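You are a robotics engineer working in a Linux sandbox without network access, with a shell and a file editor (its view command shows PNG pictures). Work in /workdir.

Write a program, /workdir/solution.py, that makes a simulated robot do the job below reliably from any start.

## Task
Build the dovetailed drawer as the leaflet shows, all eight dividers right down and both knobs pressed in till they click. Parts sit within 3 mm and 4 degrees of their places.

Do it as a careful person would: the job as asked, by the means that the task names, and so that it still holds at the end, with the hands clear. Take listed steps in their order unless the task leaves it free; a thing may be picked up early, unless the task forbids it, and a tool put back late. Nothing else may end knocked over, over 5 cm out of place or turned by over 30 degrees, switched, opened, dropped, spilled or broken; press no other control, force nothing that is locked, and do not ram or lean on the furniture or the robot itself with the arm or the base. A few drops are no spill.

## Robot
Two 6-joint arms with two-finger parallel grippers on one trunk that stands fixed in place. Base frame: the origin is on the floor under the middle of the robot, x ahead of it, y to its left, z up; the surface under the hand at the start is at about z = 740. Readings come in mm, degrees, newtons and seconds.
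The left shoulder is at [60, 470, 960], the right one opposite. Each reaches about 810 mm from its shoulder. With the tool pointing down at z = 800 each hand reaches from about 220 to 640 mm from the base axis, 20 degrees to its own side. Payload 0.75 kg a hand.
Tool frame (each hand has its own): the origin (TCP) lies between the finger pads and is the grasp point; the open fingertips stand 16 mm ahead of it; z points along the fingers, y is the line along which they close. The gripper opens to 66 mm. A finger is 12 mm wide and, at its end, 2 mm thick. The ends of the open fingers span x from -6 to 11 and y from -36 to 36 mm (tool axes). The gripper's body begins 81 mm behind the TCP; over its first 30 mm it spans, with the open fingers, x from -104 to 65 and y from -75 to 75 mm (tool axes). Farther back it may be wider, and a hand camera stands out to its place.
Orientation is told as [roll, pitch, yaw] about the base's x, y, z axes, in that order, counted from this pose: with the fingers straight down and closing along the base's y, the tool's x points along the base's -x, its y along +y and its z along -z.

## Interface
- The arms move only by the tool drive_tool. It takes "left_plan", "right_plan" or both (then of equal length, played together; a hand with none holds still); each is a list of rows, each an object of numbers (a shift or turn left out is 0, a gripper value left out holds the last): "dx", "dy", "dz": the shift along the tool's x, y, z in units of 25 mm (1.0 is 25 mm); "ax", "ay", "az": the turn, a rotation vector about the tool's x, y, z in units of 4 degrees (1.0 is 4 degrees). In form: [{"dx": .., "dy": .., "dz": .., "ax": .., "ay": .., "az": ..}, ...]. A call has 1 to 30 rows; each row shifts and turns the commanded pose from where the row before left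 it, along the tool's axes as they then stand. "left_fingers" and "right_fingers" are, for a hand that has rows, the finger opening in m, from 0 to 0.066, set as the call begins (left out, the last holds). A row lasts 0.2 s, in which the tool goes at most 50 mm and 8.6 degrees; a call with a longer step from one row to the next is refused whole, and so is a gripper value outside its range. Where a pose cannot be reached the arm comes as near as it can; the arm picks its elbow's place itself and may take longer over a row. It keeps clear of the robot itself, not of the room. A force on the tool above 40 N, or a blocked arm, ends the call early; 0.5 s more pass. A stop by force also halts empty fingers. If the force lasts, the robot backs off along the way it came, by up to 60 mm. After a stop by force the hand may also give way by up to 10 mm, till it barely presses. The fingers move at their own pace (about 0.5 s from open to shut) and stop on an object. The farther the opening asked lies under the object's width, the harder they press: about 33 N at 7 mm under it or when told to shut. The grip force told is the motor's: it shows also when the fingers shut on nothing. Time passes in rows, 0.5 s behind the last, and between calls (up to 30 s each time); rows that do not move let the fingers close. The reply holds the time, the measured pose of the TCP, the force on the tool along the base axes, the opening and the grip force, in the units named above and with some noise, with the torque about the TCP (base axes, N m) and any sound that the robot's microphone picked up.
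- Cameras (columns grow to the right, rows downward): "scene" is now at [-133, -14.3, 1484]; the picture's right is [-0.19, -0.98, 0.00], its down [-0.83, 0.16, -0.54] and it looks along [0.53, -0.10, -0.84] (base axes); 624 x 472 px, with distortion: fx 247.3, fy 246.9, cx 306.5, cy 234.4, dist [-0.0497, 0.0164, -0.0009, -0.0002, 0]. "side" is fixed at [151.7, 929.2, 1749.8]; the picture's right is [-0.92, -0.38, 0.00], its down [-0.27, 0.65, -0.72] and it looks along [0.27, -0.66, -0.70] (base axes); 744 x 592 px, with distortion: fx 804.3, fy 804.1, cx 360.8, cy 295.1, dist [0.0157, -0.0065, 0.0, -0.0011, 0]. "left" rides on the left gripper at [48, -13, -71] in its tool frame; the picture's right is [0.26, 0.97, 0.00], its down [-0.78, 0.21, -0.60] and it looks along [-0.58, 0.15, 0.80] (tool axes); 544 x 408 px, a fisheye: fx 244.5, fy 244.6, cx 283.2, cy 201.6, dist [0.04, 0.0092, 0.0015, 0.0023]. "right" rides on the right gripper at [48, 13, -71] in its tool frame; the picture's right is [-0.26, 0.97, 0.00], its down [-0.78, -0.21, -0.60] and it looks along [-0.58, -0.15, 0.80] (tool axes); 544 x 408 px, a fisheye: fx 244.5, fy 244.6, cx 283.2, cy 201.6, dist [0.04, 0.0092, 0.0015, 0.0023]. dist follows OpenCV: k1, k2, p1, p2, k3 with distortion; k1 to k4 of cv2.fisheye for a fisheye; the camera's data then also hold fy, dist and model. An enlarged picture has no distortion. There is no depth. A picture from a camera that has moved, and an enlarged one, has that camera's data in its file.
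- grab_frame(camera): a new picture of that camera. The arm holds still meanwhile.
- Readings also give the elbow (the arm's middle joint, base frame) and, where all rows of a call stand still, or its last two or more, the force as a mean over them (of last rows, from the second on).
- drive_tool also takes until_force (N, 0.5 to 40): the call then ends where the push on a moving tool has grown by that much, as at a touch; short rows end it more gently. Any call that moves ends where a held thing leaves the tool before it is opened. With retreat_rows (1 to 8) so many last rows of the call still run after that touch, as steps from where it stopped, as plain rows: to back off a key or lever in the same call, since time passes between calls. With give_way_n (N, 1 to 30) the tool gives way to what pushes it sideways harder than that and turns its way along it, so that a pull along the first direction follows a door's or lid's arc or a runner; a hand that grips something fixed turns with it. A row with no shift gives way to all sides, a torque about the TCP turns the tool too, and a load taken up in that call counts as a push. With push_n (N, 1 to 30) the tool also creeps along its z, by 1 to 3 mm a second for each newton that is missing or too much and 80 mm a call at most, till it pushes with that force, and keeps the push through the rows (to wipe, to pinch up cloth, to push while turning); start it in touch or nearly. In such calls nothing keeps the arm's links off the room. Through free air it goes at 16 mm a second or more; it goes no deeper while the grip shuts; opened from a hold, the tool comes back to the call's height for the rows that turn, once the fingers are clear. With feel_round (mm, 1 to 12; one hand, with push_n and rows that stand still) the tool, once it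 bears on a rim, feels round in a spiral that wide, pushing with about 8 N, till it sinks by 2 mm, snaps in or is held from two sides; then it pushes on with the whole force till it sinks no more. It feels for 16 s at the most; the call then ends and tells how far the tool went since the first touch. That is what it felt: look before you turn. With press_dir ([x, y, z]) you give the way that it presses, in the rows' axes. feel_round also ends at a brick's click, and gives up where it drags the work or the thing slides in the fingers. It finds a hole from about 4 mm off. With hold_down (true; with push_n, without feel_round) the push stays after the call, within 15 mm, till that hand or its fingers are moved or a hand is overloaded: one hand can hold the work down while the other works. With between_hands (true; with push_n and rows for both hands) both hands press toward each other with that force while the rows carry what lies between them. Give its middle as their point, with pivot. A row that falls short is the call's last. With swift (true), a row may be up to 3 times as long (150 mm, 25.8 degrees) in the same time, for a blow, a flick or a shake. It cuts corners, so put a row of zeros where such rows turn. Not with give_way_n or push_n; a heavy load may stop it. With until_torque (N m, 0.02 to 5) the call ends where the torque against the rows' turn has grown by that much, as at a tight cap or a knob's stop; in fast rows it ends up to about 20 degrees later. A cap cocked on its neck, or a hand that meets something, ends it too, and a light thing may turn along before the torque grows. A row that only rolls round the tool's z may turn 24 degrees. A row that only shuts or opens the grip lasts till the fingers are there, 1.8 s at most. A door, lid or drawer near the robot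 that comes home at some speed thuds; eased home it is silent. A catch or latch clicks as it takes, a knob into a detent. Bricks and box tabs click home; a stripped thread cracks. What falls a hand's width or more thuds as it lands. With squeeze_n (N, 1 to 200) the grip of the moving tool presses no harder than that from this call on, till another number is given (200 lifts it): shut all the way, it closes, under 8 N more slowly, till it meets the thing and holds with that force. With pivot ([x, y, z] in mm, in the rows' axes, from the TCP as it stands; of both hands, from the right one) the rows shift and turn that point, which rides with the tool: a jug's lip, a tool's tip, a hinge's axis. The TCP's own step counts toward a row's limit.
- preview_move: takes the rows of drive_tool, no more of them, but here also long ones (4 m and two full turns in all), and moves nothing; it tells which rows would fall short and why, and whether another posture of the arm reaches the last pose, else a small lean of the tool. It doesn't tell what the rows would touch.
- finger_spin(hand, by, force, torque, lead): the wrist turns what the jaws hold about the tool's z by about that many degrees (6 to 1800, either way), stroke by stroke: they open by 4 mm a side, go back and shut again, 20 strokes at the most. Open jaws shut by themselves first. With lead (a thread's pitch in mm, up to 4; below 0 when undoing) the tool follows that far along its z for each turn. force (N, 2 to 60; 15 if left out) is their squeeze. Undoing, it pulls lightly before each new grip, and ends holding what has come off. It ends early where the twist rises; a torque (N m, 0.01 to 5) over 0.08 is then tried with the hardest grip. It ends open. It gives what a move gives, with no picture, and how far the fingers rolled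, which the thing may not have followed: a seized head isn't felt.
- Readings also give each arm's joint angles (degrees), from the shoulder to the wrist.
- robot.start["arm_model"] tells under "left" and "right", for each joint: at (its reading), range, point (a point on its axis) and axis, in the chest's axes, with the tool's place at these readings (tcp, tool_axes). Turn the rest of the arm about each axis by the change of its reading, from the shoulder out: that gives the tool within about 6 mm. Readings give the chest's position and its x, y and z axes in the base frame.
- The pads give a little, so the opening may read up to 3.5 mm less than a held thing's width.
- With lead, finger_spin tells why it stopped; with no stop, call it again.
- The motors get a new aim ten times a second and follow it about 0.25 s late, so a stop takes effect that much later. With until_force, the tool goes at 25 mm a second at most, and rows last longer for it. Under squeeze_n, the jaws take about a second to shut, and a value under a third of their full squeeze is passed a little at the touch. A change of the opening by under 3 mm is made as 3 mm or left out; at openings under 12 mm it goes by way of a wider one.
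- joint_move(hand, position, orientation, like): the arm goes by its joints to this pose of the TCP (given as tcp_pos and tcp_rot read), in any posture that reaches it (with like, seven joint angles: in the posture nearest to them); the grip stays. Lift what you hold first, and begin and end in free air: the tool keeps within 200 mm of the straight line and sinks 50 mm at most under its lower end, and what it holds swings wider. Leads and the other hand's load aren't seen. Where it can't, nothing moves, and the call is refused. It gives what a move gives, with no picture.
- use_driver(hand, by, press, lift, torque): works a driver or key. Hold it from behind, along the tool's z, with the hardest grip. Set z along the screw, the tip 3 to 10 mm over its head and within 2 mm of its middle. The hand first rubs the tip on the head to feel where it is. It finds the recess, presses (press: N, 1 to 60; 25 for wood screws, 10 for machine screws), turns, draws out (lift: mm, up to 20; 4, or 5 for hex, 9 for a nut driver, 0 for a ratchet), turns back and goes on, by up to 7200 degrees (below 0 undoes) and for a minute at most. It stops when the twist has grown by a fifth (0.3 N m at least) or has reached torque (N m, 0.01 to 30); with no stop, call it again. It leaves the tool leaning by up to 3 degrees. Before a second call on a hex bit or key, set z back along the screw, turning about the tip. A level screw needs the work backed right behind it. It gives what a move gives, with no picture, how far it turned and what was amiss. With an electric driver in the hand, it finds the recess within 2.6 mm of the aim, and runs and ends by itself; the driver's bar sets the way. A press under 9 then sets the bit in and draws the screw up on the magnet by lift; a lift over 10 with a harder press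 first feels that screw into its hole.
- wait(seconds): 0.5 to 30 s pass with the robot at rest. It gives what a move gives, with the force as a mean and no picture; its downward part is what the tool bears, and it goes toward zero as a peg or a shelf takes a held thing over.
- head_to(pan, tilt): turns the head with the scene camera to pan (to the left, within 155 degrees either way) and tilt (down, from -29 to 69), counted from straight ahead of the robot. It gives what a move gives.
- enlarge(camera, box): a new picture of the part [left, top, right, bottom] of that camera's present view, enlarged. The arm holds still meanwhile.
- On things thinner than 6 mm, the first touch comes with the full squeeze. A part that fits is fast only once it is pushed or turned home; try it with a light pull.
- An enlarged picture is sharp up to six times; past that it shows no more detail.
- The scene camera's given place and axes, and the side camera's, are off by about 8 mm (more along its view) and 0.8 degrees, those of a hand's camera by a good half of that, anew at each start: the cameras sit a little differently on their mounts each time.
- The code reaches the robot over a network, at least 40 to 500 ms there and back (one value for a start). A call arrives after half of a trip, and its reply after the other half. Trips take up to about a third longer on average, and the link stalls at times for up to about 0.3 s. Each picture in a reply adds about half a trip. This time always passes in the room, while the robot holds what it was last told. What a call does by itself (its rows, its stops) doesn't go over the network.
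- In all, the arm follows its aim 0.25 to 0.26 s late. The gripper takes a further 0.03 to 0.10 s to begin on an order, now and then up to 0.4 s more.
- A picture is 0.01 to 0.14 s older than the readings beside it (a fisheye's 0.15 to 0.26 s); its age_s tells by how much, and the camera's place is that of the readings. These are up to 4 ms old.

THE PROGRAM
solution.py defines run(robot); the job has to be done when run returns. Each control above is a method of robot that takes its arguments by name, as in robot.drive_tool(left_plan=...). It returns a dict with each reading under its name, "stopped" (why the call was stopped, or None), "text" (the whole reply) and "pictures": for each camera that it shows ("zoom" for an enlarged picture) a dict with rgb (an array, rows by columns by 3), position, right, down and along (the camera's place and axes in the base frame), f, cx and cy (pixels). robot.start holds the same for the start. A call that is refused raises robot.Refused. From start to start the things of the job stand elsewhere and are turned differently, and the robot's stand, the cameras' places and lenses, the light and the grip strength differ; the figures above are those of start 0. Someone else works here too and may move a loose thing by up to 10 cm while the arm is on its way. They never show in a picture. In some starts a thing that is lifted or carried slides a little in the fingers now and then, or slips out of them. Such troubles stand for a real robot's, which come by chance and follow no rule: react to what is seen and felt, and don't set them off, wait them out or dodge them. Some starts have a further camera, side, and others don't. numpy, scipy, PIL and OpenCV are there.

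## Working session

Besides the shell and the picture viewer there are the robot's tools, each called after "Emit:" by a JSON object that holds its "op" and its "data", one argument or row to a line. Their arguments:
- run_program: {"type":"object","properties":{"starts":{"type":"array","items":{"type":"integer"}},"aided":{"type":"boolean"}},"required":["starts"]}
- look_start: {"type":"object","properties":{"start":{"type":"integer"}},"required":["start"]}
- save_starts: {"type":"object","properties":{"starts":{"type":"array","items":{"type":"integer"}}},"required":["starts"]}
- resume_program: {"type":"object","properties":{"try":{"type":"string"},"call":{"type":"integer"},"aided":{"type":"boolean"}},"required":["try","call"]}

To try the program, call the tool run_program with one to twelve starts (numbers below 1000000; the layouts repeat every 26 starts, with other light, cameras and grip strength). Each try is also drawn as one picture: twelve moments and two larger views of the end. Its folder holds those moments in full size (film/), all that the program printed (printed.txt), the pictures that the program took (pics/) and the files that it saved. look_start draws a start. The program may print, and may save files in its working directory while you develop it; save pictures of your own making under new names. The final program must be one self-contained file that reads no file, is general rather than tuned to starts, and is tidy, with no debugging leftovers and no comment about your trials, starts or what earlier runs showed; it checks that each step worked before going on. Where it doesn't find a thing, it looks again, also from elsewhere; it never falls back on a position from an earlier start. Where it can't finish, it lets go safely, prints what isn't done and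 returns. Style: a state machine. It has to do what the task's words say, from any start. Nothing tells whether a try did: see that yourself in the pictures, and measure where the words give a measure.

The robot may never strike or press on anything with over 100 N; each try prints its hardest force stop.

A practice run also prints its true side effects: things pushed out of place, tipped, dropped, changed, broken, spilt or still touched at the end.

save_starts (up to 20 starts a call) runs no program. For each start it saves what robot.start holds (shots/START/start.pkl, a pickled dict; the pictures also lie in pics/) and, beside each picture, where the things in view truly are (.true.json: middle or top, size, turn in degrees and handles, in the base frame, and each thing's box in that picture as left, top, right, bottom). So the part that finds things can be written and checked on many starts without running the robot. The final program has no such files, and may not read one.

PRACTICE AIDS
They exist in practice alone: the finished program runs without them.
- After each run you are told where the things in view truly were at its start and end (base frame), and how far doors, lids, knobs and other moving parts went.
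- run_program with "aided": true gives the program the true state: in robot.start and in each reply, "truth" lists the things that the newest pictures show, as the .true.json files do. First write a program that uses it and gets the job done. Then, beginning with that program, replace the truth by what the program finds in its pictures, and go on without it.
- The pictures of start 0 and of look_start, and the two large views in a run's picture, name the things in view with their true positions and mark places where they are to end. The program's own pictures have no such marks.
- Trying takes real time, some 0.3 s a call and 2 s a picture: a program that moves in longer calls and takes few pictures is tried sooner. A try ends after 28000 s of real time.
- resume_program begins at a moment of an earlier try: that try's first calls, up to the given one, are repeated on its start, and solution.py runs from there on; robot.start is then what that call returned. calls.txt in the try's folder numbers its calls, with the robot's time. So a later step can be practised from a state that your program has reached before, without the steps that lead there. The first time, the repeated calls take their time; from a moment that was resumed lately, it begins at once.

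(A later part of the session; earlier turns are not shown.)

```bash
cd /workdir; cat dev/d_arm.py
```

```text
# ---------------------------------------------------------------- arms

DOWN = np.diag([-1.0, 1.0, -1.0])
REACH = 588.0
OVERHEAD = TABLE + WALL + 24
JOINT_LOW = np.array([-170, -85, 12, -165, 8, -171]) * DEG
JOINT_HIGH = np.array([170, 77, 160, 165, 122, 171]) * DEG


def tool_pose(reply, hand):
    axes = Rotation.from_euler("xyz", reply[hand + "_tcp_rot"], degrees=True).as_matrix()
    return pose(reply[hand + "_tcp_pos"], axes @ DOWN)


class Chain:
    """An arm's joints: waist, shoulder, elbow, forearm roll, wrist pitch and wrist roll, all 0 when upright."""

    AXES = (EZ, EY, EY, EZ, EY, EZ)

    def __init__(self, start, hand):
        model = start["arm_model"][hand]
        points = np.array(model["point"] + [model["tcp"]])[[1, 3, 5, 7]]
        self.shoulder = points[0] + start["chest position"]
        self.upper, self.fore, self.palm = np.linalg.norm(np.diff(points, axis=0), axis=1)

    def frames(self, q):
        """The frame of each link, and last that of the tool."""
        T, out = pose(self.shoulder), []
        for axis, angle, length in zip(self.AXES, q, (0, self.upper, self.fore, 0, 0, self.palm)):
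            T = T @ pose(axes=turn(axis * angle))
            out.append(T)
            T = T @ pose(EZ * length)
        return out + [T]

    def tool(self, q):
        return self.frames(q)[-1]

    def jacobian(self, q):
        """Shift and turn of the tool for each joint, in the base's axes."""
        *links, tool = self.frames(q)
        axes = np.array([T[:3, :3] @ axis for T, axis in zip(links, self.AXES)])
        return np.vstack([np.cross(axes, tool[:3, 3] - np.array(links)[:, :3, 3]).T, axes.T])

    def joints(self, T):
        x, y, z = T[:3, 3] - self.palm * T[:3, 2] - self.shoulder
        reach = np.linalg.norm((x, y, z))
        elbow = np.arccos(np.clip((reach ** 2 - self.upper ** 2 - self.fore ** 2) / (2 * self.upper * self.fore), -1, 1))
        shoulder = np.arctan2(np.hypot(x, y), z) - np.arctan2(self.fore * np.sin(elbow), self.upper + self.fore * np.cos(elbow))
        waist = np.arctan2(y, x)
        M = (turn(EZ * waist) @ turn(EY * (shoulder + elbow))).T @ T[:3, :3]
        return np.array([waist, shoulder, elbow, np.arctan2(M[1, 2], M[0, 2]), np.arccos(np.clip(M[2, 2], -1, 1)),
                         np.arctan2(M[2, 1], -M[2, 0])])


class Trouble(Exception):
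    """A step did not go as it should."""


class Calibration:
    """Where the tool truly is at given joint readings; a Kalman filter learns it from the hand camera."""

    # Shift and tilt of the arm's foot, joint offsets, sag of the links, shift and turn of the tool.
    SPREAD = np.r_[12, 12, 5, [0.5 * DEG] * 2, np.array([1, 0.6, 0.6, 1, 1, 2]) * DEG, [0.6 * DEG] * 4, [3] * 3, [2 * DEG] * 3]
    DRIFT = np.r_[[0.7] * 3, np.zeros(12), [0.3] * 3, [0.25 * DEG] * 3]

    def __init__(self, chain):
        self.chain, self.state, self.covariance = chain, np.zeros(len(self.SPREAD)), np.diag(self.SPREAD ** 2)
        self.last = None

    def tool(self, q, state=None):
        s = self.state if state is None else state
        upper, fore, hand = np.sin(np.cumsum(q[[1, 2, 4]]))
        sag = np.array([0, s[11] * upper + s[12] * fore, s[13] * fore, 0, s[14] * hand, 0])
        foot = pose(s[:3]) @ about(self.chain.shoulder, (s[3], s[4], 0))
        return foot @ self.chain.tool(q + s[5:11] + sag) @ pose(s[15:18], turn(s[18:21]))

    def joints(self, T):
        """The readings at which the tool is truly at this pose."""
        q = self.chain.joints(T)
        for _ in range(4):
            q = self.chain.joints(T @ inverse(self.tool(q)) @ self.chain.tool(q))
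        return q

    def doubt(self, q):
        """The freedoms of the tool's pose at these readings, about its place and in the base's axes."""
        if self.last is not None:
            way = np.linalg.norm((q - self.last) * (1, 1, 1, 0.5, 0.5, 0.3))
            self.covariance += np.diag(self.DRIFT ** 2) * min(1.0, 0.03 + way / (40 * DEG))
        self.last, here = q, self.tool(q)
        steps = np.diag(self.SPREAD) * 0.01
        slope = np.array([twist(here, self.tool(q, self.state + step)) / step.sum() for step in steps]).T
        freedoms = np.linalg.cholesky(slope @ self.covariance @ slope.T)
        self.gain = np.linalg.solve(freedoms, slope @ self.covariance).T
        self.freedoms = freedoms
        return freedoms

    def learn(self, T, covariance):
        """Takes in the pose that a fit has found within the freedoms last given."""
        for _ in range(3):
            self.state = self.state + self.gain @ np.linalg.solve(self.freedoms, twist(self.tool(self.last), T))
        self.covariance = self.covariance - self.gain @ (np.eye(6) - covariance) @ self.gain.T


class Arm:
    """Moves a tool to true poses: the aims that it sends allow for the joints' sag and friction."""

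    STILL = np.array([0.012, 0.06, 0.04, 0.03, 0.03, 0.02]) * DEG
    MOST_BIAS = np.r_[[9.0] * 3, [1.5 * DEG] * 3]

    def __init__(self, rig, hand):
        self.rig, self.hand, self.side = rig, hand, 1 if hand == "left" else -1
        self.chain = Chain(rig.reply, hand)
        self.calibration = Calibration(self.chain)
        self.q = self.chain.joints(tool_pose(rig.reply, hand))
        self.aim = self.chain.tool(self.q)
        self.wanted, self.heading, self.bias = self.q, np.ones(6), np.zeros(6)
        self.given_mount, self.pictures = inverse(self.aim) @ camera_pose(rig.reply["pictures"][hand]), 1
        self.mount = self.find_mount(rig.reply["pictures"][hand])
        self.held, self.grip = None, np.eye(4)
        self.rest = flat(330, self.side * 560, 1040, self.side * 20 * DEG) @ pose(axes=DOWN)

    def find_mount(self, picture):
        """The camera's true pose on the tool, from the fingers in its picture."""
        camera = Frame(self.given_mount)
        fit = Fit([View(picture, camera)], self.fingers(np.eye(4), BLADES, "finger"))
        fit.free([camera], camera.T, leeway(4, 0.3))
        if fit.seek().refine((3, 2, 1, 0.8)).support()[0] < 0.6:
            fit.undo()
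        return camera.T

    @property
    def pose(self):
        return self.calibration.tool(self.q)

    @property
    def planned(self):
        return self.calibration.tool(self.wanted)

    @property
    def opening(self):
        return self.rig.reply[self.hand + "_width"]

    @property
    def squeeze(self):
        return self.rig.reply[self.hand + "_finger_force"]

    def grips(self, part):
        return -4.5 < self.opening - THICKNESS[part.kind] < 1.5

    def read(self, T):
        """Takes in a new reading of the tool's pose."""
        self.q = self.chain.joints(T)
        if self.held:
            self.held.T = self.pose @ self.grip

    def read_camera(self, T):
        """Takes in the camera's pose, which is newer than the last reading; the two agree on average."""
        self.pictures += 1
        seen = inverse(tool_pose(self.rig.reply, self.hand)) @ T
        self.given_mount = between(self.given_mount, seen, 1 / self.pictures)
        self.read(T @ inverse(self.given_mount))

    def fingers(self, T, solids=FINGERS, kind="arm"):
        return [Body(kind, T @ pose(EY * side * self.opening / 2), solids[side]) for side in (-1, 1)]

    def bodies(self):
        links = self.chain.frames(self.q)
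        return self.fingers(self.pose) + [Body("arm", self.pose, PALM)] + [Body("arm", links[k], LINK) for k in (1, 2)]

    def aim_for(self, q, heading):
        """The commanded pose that brings the joints to these readings when they come in these directions."""
        upper, fore = np.sin(np.cumsum(q[1:3]))
        load = 0.55 * upper + 0.45 * fore
        sag = np.array([0, 1.9 * load, 0.4, 0, 0, 0])
        friction = np.array([0.12, 0.25 + 1.15 * load, 0.43, 0.13, 0.16, 0.15])
        return nudged(self.chain.tool(q - (sag - heading * friction) * DEG), self.bias)

    def send(self, aims, opening=None, **options):
        """Plays commanded poses; gives the reason if the arm was stopped."""
        rows = []
        for aim in aims:
            start, (distance, angle) = self.aim, apart(self.aim, aim)
            count = int(max(distance / 48, angle / (8.3 * DEG))) + 1
            for k in range(1, count + 1):
                step = inverse(self.aim) @ between(start, aim, k / count)
                rows.append(dict(zip(("dx", "dy", "dz", "ax", "ay", "az"),
                                     np.r_[step[:3, 3] / 25, turn_of(step) / (4 * DEG)].tolist())))
                self.aim = between(start, aim, k / count)
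        if opening is not None:
            options[self.hand + "_fingers"] = float(np.clip(opening, 0, 66)) / 1000
        for k in range(0, len(rows), 30):
            reply = self.rig.call("drive_tool", **{self.hand + "_plan": rows[k:k + 30]}, **options)
            if reply["stopped"] or "out of reach" in reply["text"]:
                self.wanted, self.aim = self.q, self.chain.tool(self.q)
                return reply["stopped"] or "out of reach"
        return None

    def follow(self, path, opening=None, learning=0.3):
        """Goes through these joint readings, one a row. Coming down in free air, it learns by how much it misses."""
        aims = []
        for q in path:
            moves = np.abs(q - self.wanted) > self.STILL
            self.heading = np.where(moves, np.sign(q - self.wanted), self.heading)
            self.wanted = np.where(moves, q, self.wanted)
            aims.append(self.aim_for(q, self.heading))
        self.wanted = path[-1]
        stopped = self.send(aims + aims[-1:], opening)
        if stopped:
            raise Trouble(f"the {self.hand} arm was stopped: {stopped}")
        if self.heading[1] > 0:
            miss = twist(self.chain.tool(self.q), self.chain.tool(self.wanted))
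            self.bias = np.clip(self.bias + learning * miss, -self.MOST_BIAS, self.MOST_BIAS)

    def straight(self, start, goal, step):
        """The joint readings along a straight line between true poses, so many mm apart."""
        distance, angle = apart(start, goal)
        count = int(max(distance, angle * 250) / step) + 1
        return [self.joints(between(start, goal, k / count)) for k in range(1, count + 1)]

    def joints(self, T):
        return np.clip(self.calibration.joints(self.in_reach(T)), JOINT_LOW, JOINT_HIGH)

    def line(self, goal, step=20.0, **options):
        self.follow(self.straight(self.planned, goal, step), **options)

    def home_in(self, via, goal, tolerance, tries=5):
        """Comes to the goal by the same short way again and again, till it ends within the tolerance."""
        limits = np.r_[tolerance, tolerance, max(tolerance, 0.8), [0.7 * tolerance * DEG] * 3]
        for k in range(tries):
            self.follow(self.straight(self.planned, via, 5) + self.straight(via, goal, 1.5), learning=0)
            miss = twist(self.pose, self.planned)
            if np.abs(miss / limits).max() < 1 + k / 4:
                break
            self.bias = np.clip(self.bias + 0.6 * miss, -self.MOST_BIAS, self.MOST_BIAS)

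    @staticmethod
    def miss_between(A, B):
        return np.linalg.norm(twist(A, B) * (1, 1, 0.5, 50, 50, 100))

    def in_reach(self, T):
        """The pose, drawn toward the shoulder where it lies too far out."""
        wrist = T[:3, 3] - T[:3, 2] * self.chain.palm - self.chain.shoulder
        return pose(-unit(wrist * (1, 1, 0)) * max(0, np.linalg.norm(wrist) - REACH - 8)) @ T

    def lowest(self, T):
        """The height of the lowest point of the fingers and their load, with the tool at this pose."""
        points = [carry(T, box([0], (-33, 33), [TIP]))] + ([Body(self.held.kind, T @ self.grip).corners()] if self.held else [])
        return np.vstack(points)[:, 2].min()

    def overhead(self, T):
        """The pose raised till the hand and its load pass over everything on the table."""
        return lifted(T, max(0, OVERHEAD - self.lowest(T)))

    def travel(self, goal, opening=None):
        """Rises, goes across on the near side of the table, and comes down at the goal."""
        start = self.planned
        up, over = self.overhead(start), self.overhead(goal)
        marks = [up[:3, 3], over[:3, 3]]
        if np.linalg.norm(marks[0] - marks[1]) > 150:
            marks[1:1] = [np.r_[min(mark[0], 470), mark[1:]] for mark in marks]
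        way = np.cumsum([0] + [np.linalg.norm(b - a) + 1e-6 for a, b in zip(marks, marks[1:])])
        swing = np.linspace(*(self.calibration.joints(self.in_reach(T)) for T in (up, over)), 9)
        yaws = np.unwrap([np.arctan2(*self.calibration.tool(q)[1::-1, 1]) for q in swing])
        yaw = yaws[-1] - yaws[0]
        count = int(max(way[-1] / 28, abs(yaw) / (5 * DEG), np.ptp(swing, axis=0).max() / (6 * DEG))) + 4
        path = self.straight(start, up, 20.0)
        for share in (1 - np.cos(np.linspace(0, np.pi, count)[1:])) / 2:
            axes = turn(EZ * yaw * share) @ between(up, pose(axes=turn(-EZ * yaw)) @ over, share)[:3, :3]
            place = np.array([np.interp(share * way[-1], way, axis) for axis in np.transpose(marks)])
            path.append(self.joints(self.overhead(pose(place, axes))))
        self.follow(path + self.straight(over, goal, 20.0), opening=opening)

    def strain(self, T):
        """0 for a pose that is reached with ease."""
        q = self.calibration.joints(T)
        wrist = np.linalg.norm(self.chain.frames(q)[4][:3, 3] - self.chain.shoulder)
        beyond = np.maximum(JOINT_LOW + 12 * DEG - q, q - JOINT_HIGH + 12 * DEG).clip(0)[[0, 1, 3, 4, 5]]
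        return (((beyond / (3 * DEG)) ** 2).sum() + (max(0, wrist - REACH + 45) / 30) ** 2 + (max(0, wrist - REACH) / 2) ** 2
                + self.miss_between(self.calibration.tool(q), T))

    def jump(self, goal):
        """Goes by the robot's own joint move, after which the commanded pose is known exactly."""
        q, self.bias = self.joints(goal), np.zeros(6)
        self.heading = np.where(np.abs(q - self.wanted) > 0.5 * DEG, np.sign(q - self.wanted), self.heading)
        aim = self.aim_for(q, self.heading)
        angles = Rotation.from_matrix(aim[:3, :3] @ DOWN).as_euler("xyz", degrees=True)
        self.rig.call("joint_move", hand=self.hand, position=aim[:3, 3].tolist(), orientation=angles.tolist(),
                      like=list(self.rig.reply[self.hand + "_joint angles"]))
        self.wanted, self.aim = q, aim

    def back_off(self, shift):
        """Leaves what the tool has pressed on, from wherever the robot's own pressing has left its aim."""
        self.send([pose(shift * share) @ self.aim for share in np.linspace(0.2, 1, 5)])
        self.jump(self.pose)

    def set_fingers(self, opening, rows=4):
        self.send([self.aim] * rows, opening)


class Rig:
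    """The robot with its newest readings."""

    def __init__(self, robot):
        self.robot, self.reply = robot, robot.start
        self.left, self.right = self.arms = Arm(self, "left"), Arm(self, "right")

    def call(self, control, **arguments):
        try:
            self.reply = getattr(self.robot, control)(**arguments)
        except self.robot.Refused as refusal:
            raise Trouble(f"{control} was refused: {refusal}") from None
        for arm in self.arms:
            arm.read(tool_pose(self.reply, arm.hand))
        return self.reply

    def picture(self, camera, box=None):
        if box is None:
            return self.robot.grab_frame(camera=camera)["pictures"][camera]
        return self.robot.enlarge(camera=camera, box=[int(v) for v in box])["pictures"]["zoom"]
```

```bash
cd /workdir; cat dev/e_find.py dev/f_bench.py
```

```text
# ---------------------------------------------------------------- searching the table

class TopView:
    """Pictures laid flat on planes over the table, in which the outlines of upright boxes are searched."""

    CELL, WAYS, RIM = 2.0, 24, 90

    def __init__(self, views, low, high, table_rim=None):
        self.views, self.low = views, np.array(low, float)
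        self.size = np.ceil((np.array(high) - low) / self.CELL).astype(int)
        cells = np.mgrid[-self.RIM:self.size[0] + self.RIM, -self.RIM:self.size[1] + self.RIM]
        self.grid, self.planes = cells.transpose(1, 2, 0) * self.CELL + low, {}
        angles = np.arange(self.WAYS) * 2 * np.pi / self.WAYS
        self.normals = np.c_[np.cos(angles), np.sin(angles)].astype(np.float32)
        self.turned_away = np.moveaxis((self.grid - views[0].camera.T[:2, 3]) @ self.normals.T > 0, 2, 0)
        self.table_rim = self.grey_patch() if table_rim is None else table_rim
        self.on_table = self.filled([self.table_rim], self.low, self.size)

    def flatten(self, z):
        """The colours on a plane, how wooden they are, and where the pictures show them."""
        shape = self.grid.shape[:2]
        points = np.c_[self.grid.reshape(-1, 2), np.full(shape[0] * shape[1], z)]
        rgb, margin = np.zeros(shape + (3,), np.float32), np.zeros(shape)
        for view in self.views:
            uv = view.pixels(points).reshape(*shape, 2)
            room = np.minimum(uv, np.array([view.width, view.height]) - uv).min(2)
            rgb[room > margin] = view.colours(uv)[room > margin]
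            margin = np.maximum(margin, room)
        warmth = cv2.blur(np.log((rgb[..., 0] + 15) / (rgb[..., 2] + 15)), (3, 3))
        table = np.percentile(warmth[margin > 0], 25) if margin.any() else 0
        return rgb, np.clip((warmth - np.float32(table) - 0.05) / 0.15, 0, 1), margin > 4

    def grey_patch(self):
        """The rim of the largest grey patch."""
        _, wood, seen = self.flatten(TABLE)
        inner = np.s_[self.RIM:-self.RIM, self.RIM:-self.RIM]
        grey = cv2.erode(((wood < 0.5) & seen)[inner].astype(np.uint8), np.ones((7, 7)))
        _, labels, stats, _ = cv2.connectedComponentsWithStats(grey)
        if len(stats) < 2:
            raise Trouble("the table is not to be seen")
        points = self.grid[inner][labels == 1 + np.argmax(stats[1:, cv2.CC_STAT_AREA])]
        return points[ConvexHull(points).vertices]

    @classmethod
    def filled(cls, polygons, low, size):
        """A map of cells that is 1 inside these convex polygons."""
        out = np.zeros(size, np.uint8)
        for corners in polygons:
            cells = np.round((corners[:, :2] - low) / cls.CELL).astype(np.int32)
            cv2.fillConvexPoly(out, cv2.convexHull(cells[:, ::-1].copy()), 1)
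        return out

    def plane(self, z):
        """How clearly wood ends at each cell, for each way that its edge may face."""
        if z not in self.planes:
            rgb, wood, seen = self.flatten(z)
            light = np.log(rgb.sum(2) + 60)
            out = np.zeros(self.turned_away.shape, np.float32)
            for weight, feature, size in ((170, woodness(rgb), 0.1), (85, light, 0.06)):
                slope = np.stack([cv2.Sobel(feature, cv2.CV_32F, i, 1 - i) / -4 for i in (0, 1)], axis=2)
                strength = (slope ** 2).sum(2)
                along = np.moveaxis(unit(slope) @ self.normals.T, 2, 0)
                share = along * along if feature is light else np.maximum(along, 0) ** 2
                out += weight * strength / (strength + size ** 2) * (share * share) ** 2
            self.planes[z] = (out * cv2.dilate(wood, np.ones((15, 15))) * seen).astype(np.uint8)
        return self.planes[z]

    def search(self, members, count):
        """The likeliest poses of the first member; they may be half a turn off."""
        samples, layers = [], {}
        for body in members:
            if body.kind == "knob":
                continue
            (length, width), T = body.solid.high[:2], inverse(members[0].T) @ body.T
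            foot, top = round(body.T[2, 3]), round(body.T[2, 3] + body.solid.top)
            if (foot, top) not in layers:
                layers[foot, top] = np.where(self.turned_away, self.plane(top), self.plane(foot))
            for k in range(4):
                out, along = (length, width) if k % 2 == 0 else (width, length)
                side = T @ flat(0, 0, 0, k * np.pi / 2)
                for s in np.linspace(-0.9, 0.9, int((8 + along / 8) / len(members) ** 0.6)):
                    samples.append((layers[foot, top], carry(side, (out, s * along, 0)), yaw_of(side)))
        maps, points, ways = zip(*samples)
        best, best_yaw = np.zeros(self.size, np.uint16), np.zeros(self.size)
        for yaw in np.arange(0, np.pi, 1.2 * self.CELL / np.abs(points).max()):
            cells = np.round(carry(flat(0, 0, 0, yaw), points)[:, :2] / self.CELL).astype(int) + self.RIM
            facings = np.round((np.array(ways) + yaw) / (2 * np.pi) * self.WAYS).astype(int) % self.WAYS
            score = np.zeros(self.size, np.uint16)
            for layer, (i, j), facing in zip(maps, cells, facings):
                score += layer[facing, i:i + self.size[0], j:j + self.size[1]]
            best_yaw[score > best] = yaw
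            best = np.maximum(best, score)
        best *= self.on_table
        peaks = np.argwhere((best == cv2.dilate(best, np.ones((11, 11)))) & (best > 0))
        peaks = peaks[np.argsort(-best[tuple(peaks.T)].astype(int))[:count]]
        return [flat(*(self.low + peak * self.CELL), members[0].T[2, 3], best_yaw[tuple(peak)]) for peak in peaks]


def put(members, T):
    """Moves bodies together, the first one to this pose."""
    motion = T @ inverse(members[0].T)
    for body in members:
        body.T = motion @ body.T


def overlap(body, others):
    """Whether the body reaches into any of the others."""
    low, high = body.solid.low + 3, body.solid.high - 3
    points = carry(body.T, np.stack(np.meshgrid(*np.linspace(low, high, 9).T), -1).reshape(-1, 3))
    return any(other.solid.depth(carry(inverse(other.T), points)).min() < 0 for other in others)


def fit_either_way(views, members, others, distance=0.0, flips=(0, np.pi)):
    """Fits the members as they stand and turned end for end, and leaves them the better way; gives the support.

    The camera's distance from them may be in doubt by so many mm."""
    start, camera, results = members[0].T, views[0].camera, []
    for flip in flips:
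        put(members, start @ flat(0, 0, 0, flip))
        fit, place = Fit(views, members, others), camera.T
        fit.slide(members, (12, 4), 2)
        fit.free([camera], np.eye(4), np.r_[unit(start[:3, 3] - place[:3, 3]) * distance, 0, 0, 0][:, None])
        support, points = fit.seek(1500, (5, 3, 2)).refine((2, 1.5, 1)).support()
        results.append(((support - 0.45) * points, support * points / (points + 30), members[0].T))
        camera.T = place
    _, support, best = max(results, key=lambda result: result[0])
    put(members, best)
    return support


def find(top, members, others, count, distance=0.0, known=False, turnable=True):
    """Puts the members where the pictures bear them out best, clear of the others; gives the support.

    Their last place is tried too if it is known; if they are not turnable, they keep about their heading."""
    last = members[0].T
    results = [(0.0, last)]
    for guess in [last] * known + top.search(members, 60):
        put(members, guess)
        if len(results) <= count + known and not overlap(members[0], others):
            flips = (0, np.pi) if turnable else [np.pi * (apart(guess, last)[1] > np.pi / 2)]
            support = fit_either_way(top.views, members, others, distance, flips)
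            results.append((0.0 if overlap(members[0], others) else support, members[0].T))
    support, best = max(results, key=lambda result: result[0])
    put(members, best)
    return support


# ---------------------------------------------------------------- what stands on the table

BOARDS = ("side", "back", "face")
STANDS = {"long_holder", "short_holder", "tray"}
HOSTS = dict(side=["bottom"], back=["side"], face=["side"], knob=["face"], long=["side"], short=["back", "face"])
HEAD_POSES = ((0, 52), (8, 44), (-8, 58))
SLIP = leeway(np.array([3, 0, 3]), np.array([0, 3, 0]))
SIDE_PLAY = leeway(np.array([0.6, 0, 0]))
BOARD_PLAY = leeway(np.array([0, 0.5, 0]), np.array([0, 0, 0.1]))
GIVE = leeway(np.array([0.5, 0.3, 0.5]), np.array([0.3, 0.4, 0.3]))


def stand(kind, place=(0, 0, 0)):
    return Body(kind, flat(*(EZ * TABLE + place)))


def brightness(views, body):
    """Of the top of a board."""
    points = carry(body.T, [(x, 0, WALL) for x in range(-90, 91, 10)])
    seen = [view.colours(view.pixels(points)[None])[0][view.inside(view.pixels(points))] for view in views]
    return np.median(np.vstack(seen).sum(1))


def face_right_way(views, board):
    """Turns a board end for end if the grooves show in the other rim of its top."""
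    grooves, rim = LONG_AT if board.kind == "side" else SHORT_AT, THICKNESS[board.kind] / 2 - 1.5
    points = carry(board.T, [(x + step, y, WALL) for x in grooves for y in (rim, -rim) for step in (-8, 0, 8)])
    contrast = np.zeros(2)
    for view in views:
        uv = view.pixels(points).reshape(-1, 6, 2)
        seen = (view.inside(uv, 2) & (view.hits(view.screens, points) > 1).reshape(-1, 6)).all(1)
        rgb = view.colours(uv)[seen].reshape(-1, 2, 3, 3)
        contrast += np.linalg.norm(rgb[:, :, 1] - rgb[:, :, ::2].mean(2), axis=2).sum(0)
    if contrast[1] > contrast[0]:
        board.T = board.T @ flat(0, 0, 0, np.pi)


class Bench:
    """Keeps track of all parts by looking."""

    def __init__(self, rig):
        self.rig = rig
        self.bottom, self.back, self.face = stand("bottom"), stand("back"), stand("face")
        self.sides = [stand("side"), stand("side")]
        self.longs = [stand("long", (0, y, SLOT_FLOOR)) for y in slots(3)]
        self.shorts = [stand("short", (0, y, SLOT_FLOOR)) for y in slots(5)]
        self.knobs = [stand("knob", (7.8, y, 20)) for y in (-30, 30)]
        # Things that stand on the table by themselves, each followed by what it carries.
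        self.groups = [[stand("short_holder")] + self.shorts, [stand("long_holder")] + self.longs, [self.bottom],
                       [self.back], [self.face], self.sides[:1], self.sides[1:], [stand("tray")] + self.knobs]
        self.bodies = [body for group in self.groups for body in group]
        self.camera = self.whole = self.table_rim = None
        self.surveyed, self.head_turns = False, 0
        self.built, self.confirmed, self.bottom.place = self.group_of(self.bottom), set(), np.eye(4)

    def group_of(self, body):
        return next(group for group in self.groups if body in group)

    def seat(self, kind, place):
        """The true pose of a place in the drawer: each of its ends lies where the part that takes it stands."""
        ends, half = [], SOLIDS[kind].high[0]
        for end in carry(place, [(-half, 0, 0), (half, 0, 0)]):
            host = min((body for body in self.built if body.kind in HOSTS[kind]),
                       key=lambda body: np.linalg.norm(body.place[:3, 3] - end))
            ends.append(carry(host.T @ inverse(host.place), end))
        x, y, _ = ends[1] - ends[0]
        return flat(*np.mean(ends, axis=0)[:2], TABLE + place[2, 3], np.arctan2(y, x))

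    def aim_head(self):
        """Each call takes the head to another of its poses."""
        pan, tilt = HEAD_POSES[self.head_turns % len(HEAD_POSES)]
        self.head_turns += 1
        self.rig.call("head_to", pan=pan, tilt=tilt)
        picture = self.rig.picture("scene")
        self.camera = Frame(camera_pose(picture))
        self.whole = View(picture, self.camera)

    def zoom(self, points):
        """An enlarged view from the head that takes in these points."""
        uv, size = self.whole.pixels(np.array(points, float)), np.array([self.whole.width, self.whole.height])
        half = size / 2 * np.clip((np.ptp(uv, axis=0) / size).max(), 1 / 6, 1)
        middle = np.clip((uv.min(0) + uv.max(0)) / 2, half, size - half)
        picture = self.rig.picture("scene", np.r_[middle - half, middle + half].round())
        return View(picture, self.camera, [Body("deck", np.eye(4), DECK)] + self.rig.left.bodies() + self.rig.right.bodies())

    def zoom_on(self, bodies, margin=12):
        return self.zoom(np.vstack([body.corners(margin) for body in bodies]))

    def hand_view(self, arm):
        picture = self.rig.picture(arm.hand)
        arm.read_camera(camera_pose(picture))
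        return View(picture, Frame(arm.pose @ arm.mount), arm.fingers(arm.pose))

    def survey(self):
        """Finds everything on the table; the first time, also the true height and tilt of the head's camera."""
        first = not self.surveyed
        if first:
            self.aim_head()
        views = [self.zoom(box((225, 900), ys, (TABLE, TABLE + WALL))) for ys in ((190, 660), (-235, 235), (-660, -190))]
        top, found = TopView(views, (230, -660), (840, 660)), []
        self.table_rim = top.table_rim
        for group in sorted(self.groups, key=lambda group: len(self.built) == 1 or group is not self.built):
            support = find(top, group, found, 6, 20 * first, known=not first, turnable=first or group is not self.built)
            if support < 0.47 and group[-1].kind in SOLIDS.keys() - STANDS:
                raise Trouble(f"no {group[-1].kind} is to be seen")
            found += group
        if [self.back] in self.groups and [self.face] in self.groups and brightness(views, self.back) < brightness(views, self.face):
            self.back.T, self.face.T = self.face.T, self.back.T
        fit = Fit(views, found)
        if first:
            fit.free([self.camera], self.camera.T, leeway(np.array([8, 8, 20]), 0.8))
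        for group in self.groups:
            fit.slide(group, 30, 4)
        fit.refine((5, 4, 3, 2, 1, 0.8))
        for group in self.groups:
            if group[0].kind in BOARDS:
                face_right_way(views, group[0])
        self.surveyed = True
        return fit

    def anchor(self):
        """Shifts the head's camera, and all that it has seen, to where the arms' readings have them."""
        shift = np.mean([arm.chain.tool(q)[:3, 3] - arm.calibration.tool(q)[:3, 3]
                         for arm in self.rig.arms for q in [arm.calibration.last]], axis=0) * (1, 1, 0)
        for thing in self.bodies + [self.camera]:
            thing.T = pose(shift) @ thing.T
        for arm in self.rig.arms:
            arm.calibration.state[:3] += shift
        self.table_rim = self.table_rim + shift[:2]

    def locate(self, group, reach):
        """Searches for a thing round its last place, with the head's camera."""
        centre, size = group[0].T[:2, 3], reach + np.linalg.norm(group[0].solid.high[:2])
        view = self.zoom(box(*np.c_[centre - size, centre + size], (TABLE, TABLE + WALL)))
        top = TopView([view], centre - reach, centre + reach, self.table_rim)
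        if find(top, group, [body for body in self.bodies if body not in group], 3, known=True, turnable=False) < 0.45:
            raise Trouble(f"the {group[0].kind} is not where it should be")

    def look(self, arm, focus=(), doubts=None, need=()):
        """Looks with the hand, and with the head at the focus; fits the hand, its load and the things near it.

        Doubts give wider freedoms to some bodies, in their own axes. The focus, the load and the needed bodies must show."""
        views, doubts = [self.hand_view(arm)], doubts or {}
        if focus:
            views.append(self.zoom_on(focus))
        tool, load = arm.pose, [arm.held] if arm.held else []
        pads = tool @ pose(EZ * (TIP - 4))
        if load:
            self.refit_load(views[0], arm.held, pads)
        near = [b for b in self.bodies if np.linalg.norm((b.T - tool)[:2, 3]) < 310 or b in focus]
        fit = Fit(views, near, self.bodies)
        hand = fit.free([views[0].camera] + views[0].screens + load, pose(tool[:3, 3]), arm.calibration.doubt(arm.q))
        groups = sorted((group for group in self.groups if any(body in near for body in group)),
                        key=lambda group: min(np.linalg.norm(body.T[:3, 3] - tool[:3, 3]) for body in group))
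        for group in groups[:1]:
            fit.slide(group, 2, 0.7)
        for body, freedoms in doubts.items():
            fit.free([body], body.T @ pose((body.solid.low + body.solid.high) / 2), freedoms)
        coarse = len(fit.value)
        for group in groups[1:]:
            fit.slide(group, 2, 0.7)
        fit.solve(coarse)
        for wall in self.built[1:5]:
            if wall in self.confirmed:
                fit.free([wall], wall.T, SIDE_PLAY if wall.kind == "side" else BOARD_PLAY)
        if load:
            fit.free(load, pads, GIVE)
        fit.refine((1.2, 0.8))
        standing = [body for body in focus if body not in load]
        for bodies, least in ((standing, 0.42), (load, 0.3), (need, 0.32), (near, 0.3)):
            if fit.placed(bodies) < least:
                self.missed = fit.placed(bodies)
                fit.undo()
                raise Trouble(f"the {bodies[0].kind} is not where it should be")
        arm.calibration.learn(views[0].camera.T @ inverse(arm.mount), fit.covariance[hand, hand])
        if load:
            arm.grip = inverse(arm.pose) @ arm.held.T
        self.settle([body for body in self.confirmed if body not in doubts])
        return fit

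    def refit_load(self, view, part, pads):
        """Finds how far a held part has slid between the pads."""
        start, results = part.T, []
        for scale in (1, 4):
            part.T = start
            fit = Fit([view], [part], self.bodies)
            fit.free([part], pads, SLIP * scale)
            fit.solve(bias=0.02)
            results.append((fit.placed([part]) - 0.02 * scale, part.T))
            if results[-1][0] > 0.45:
                break
        part.T = max(results, key=lambda result: result[0])[1]

    def settle(self, bodies):
        """Once the four walls stand, the other parts of the drawer go by them."""
        if self.face in self.confirmed:
            ends = [(inverse(self.bottom.T) @ board.T - board.place)[1, 3] for board in (self.back, self.face)]
            self.bottom.T = self.bottom.T @ pose(EY * np.mean(ends))
        for body in bodies:
            if body.kind in ("knob", "long", "short"):
                body.T = self.seat(body.kind, body.place)

    def confirm(self, part):
        """The part is home; a wall keeps only its play across the drawer."""
        self.confirmed.add(part)
        if part.kind in BOARDS:
            home = self.bottom.T @ part.place if part.kind == "side" else self.seat(part.kind, part.place)
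            home = flat(*(self.bottom.T @ part.place)[:3, 3], yaw_of(home))
            across = self.bottom.T[:3, 1]
            part.T = pose(across * (across @ (part.T - home)[:3, 3])) @ home
        self.settle([part])

    def slack(self):
        """How much farther apart the back and the face stand than the bottom is wide."""
        return (inverse(self.face.T) @ self.back.T)[1, 3] - 2 * SHOULDER - (THICKNESS["back"] + THICKNESS["face"]) / 2

    def take_out(self, part):
        """The part no longer stands where it stood."""
        self.confirmed.discard(part)
        self.group_of(part).remove(part)
        self.groups = [group for group in self.groups if group]
```

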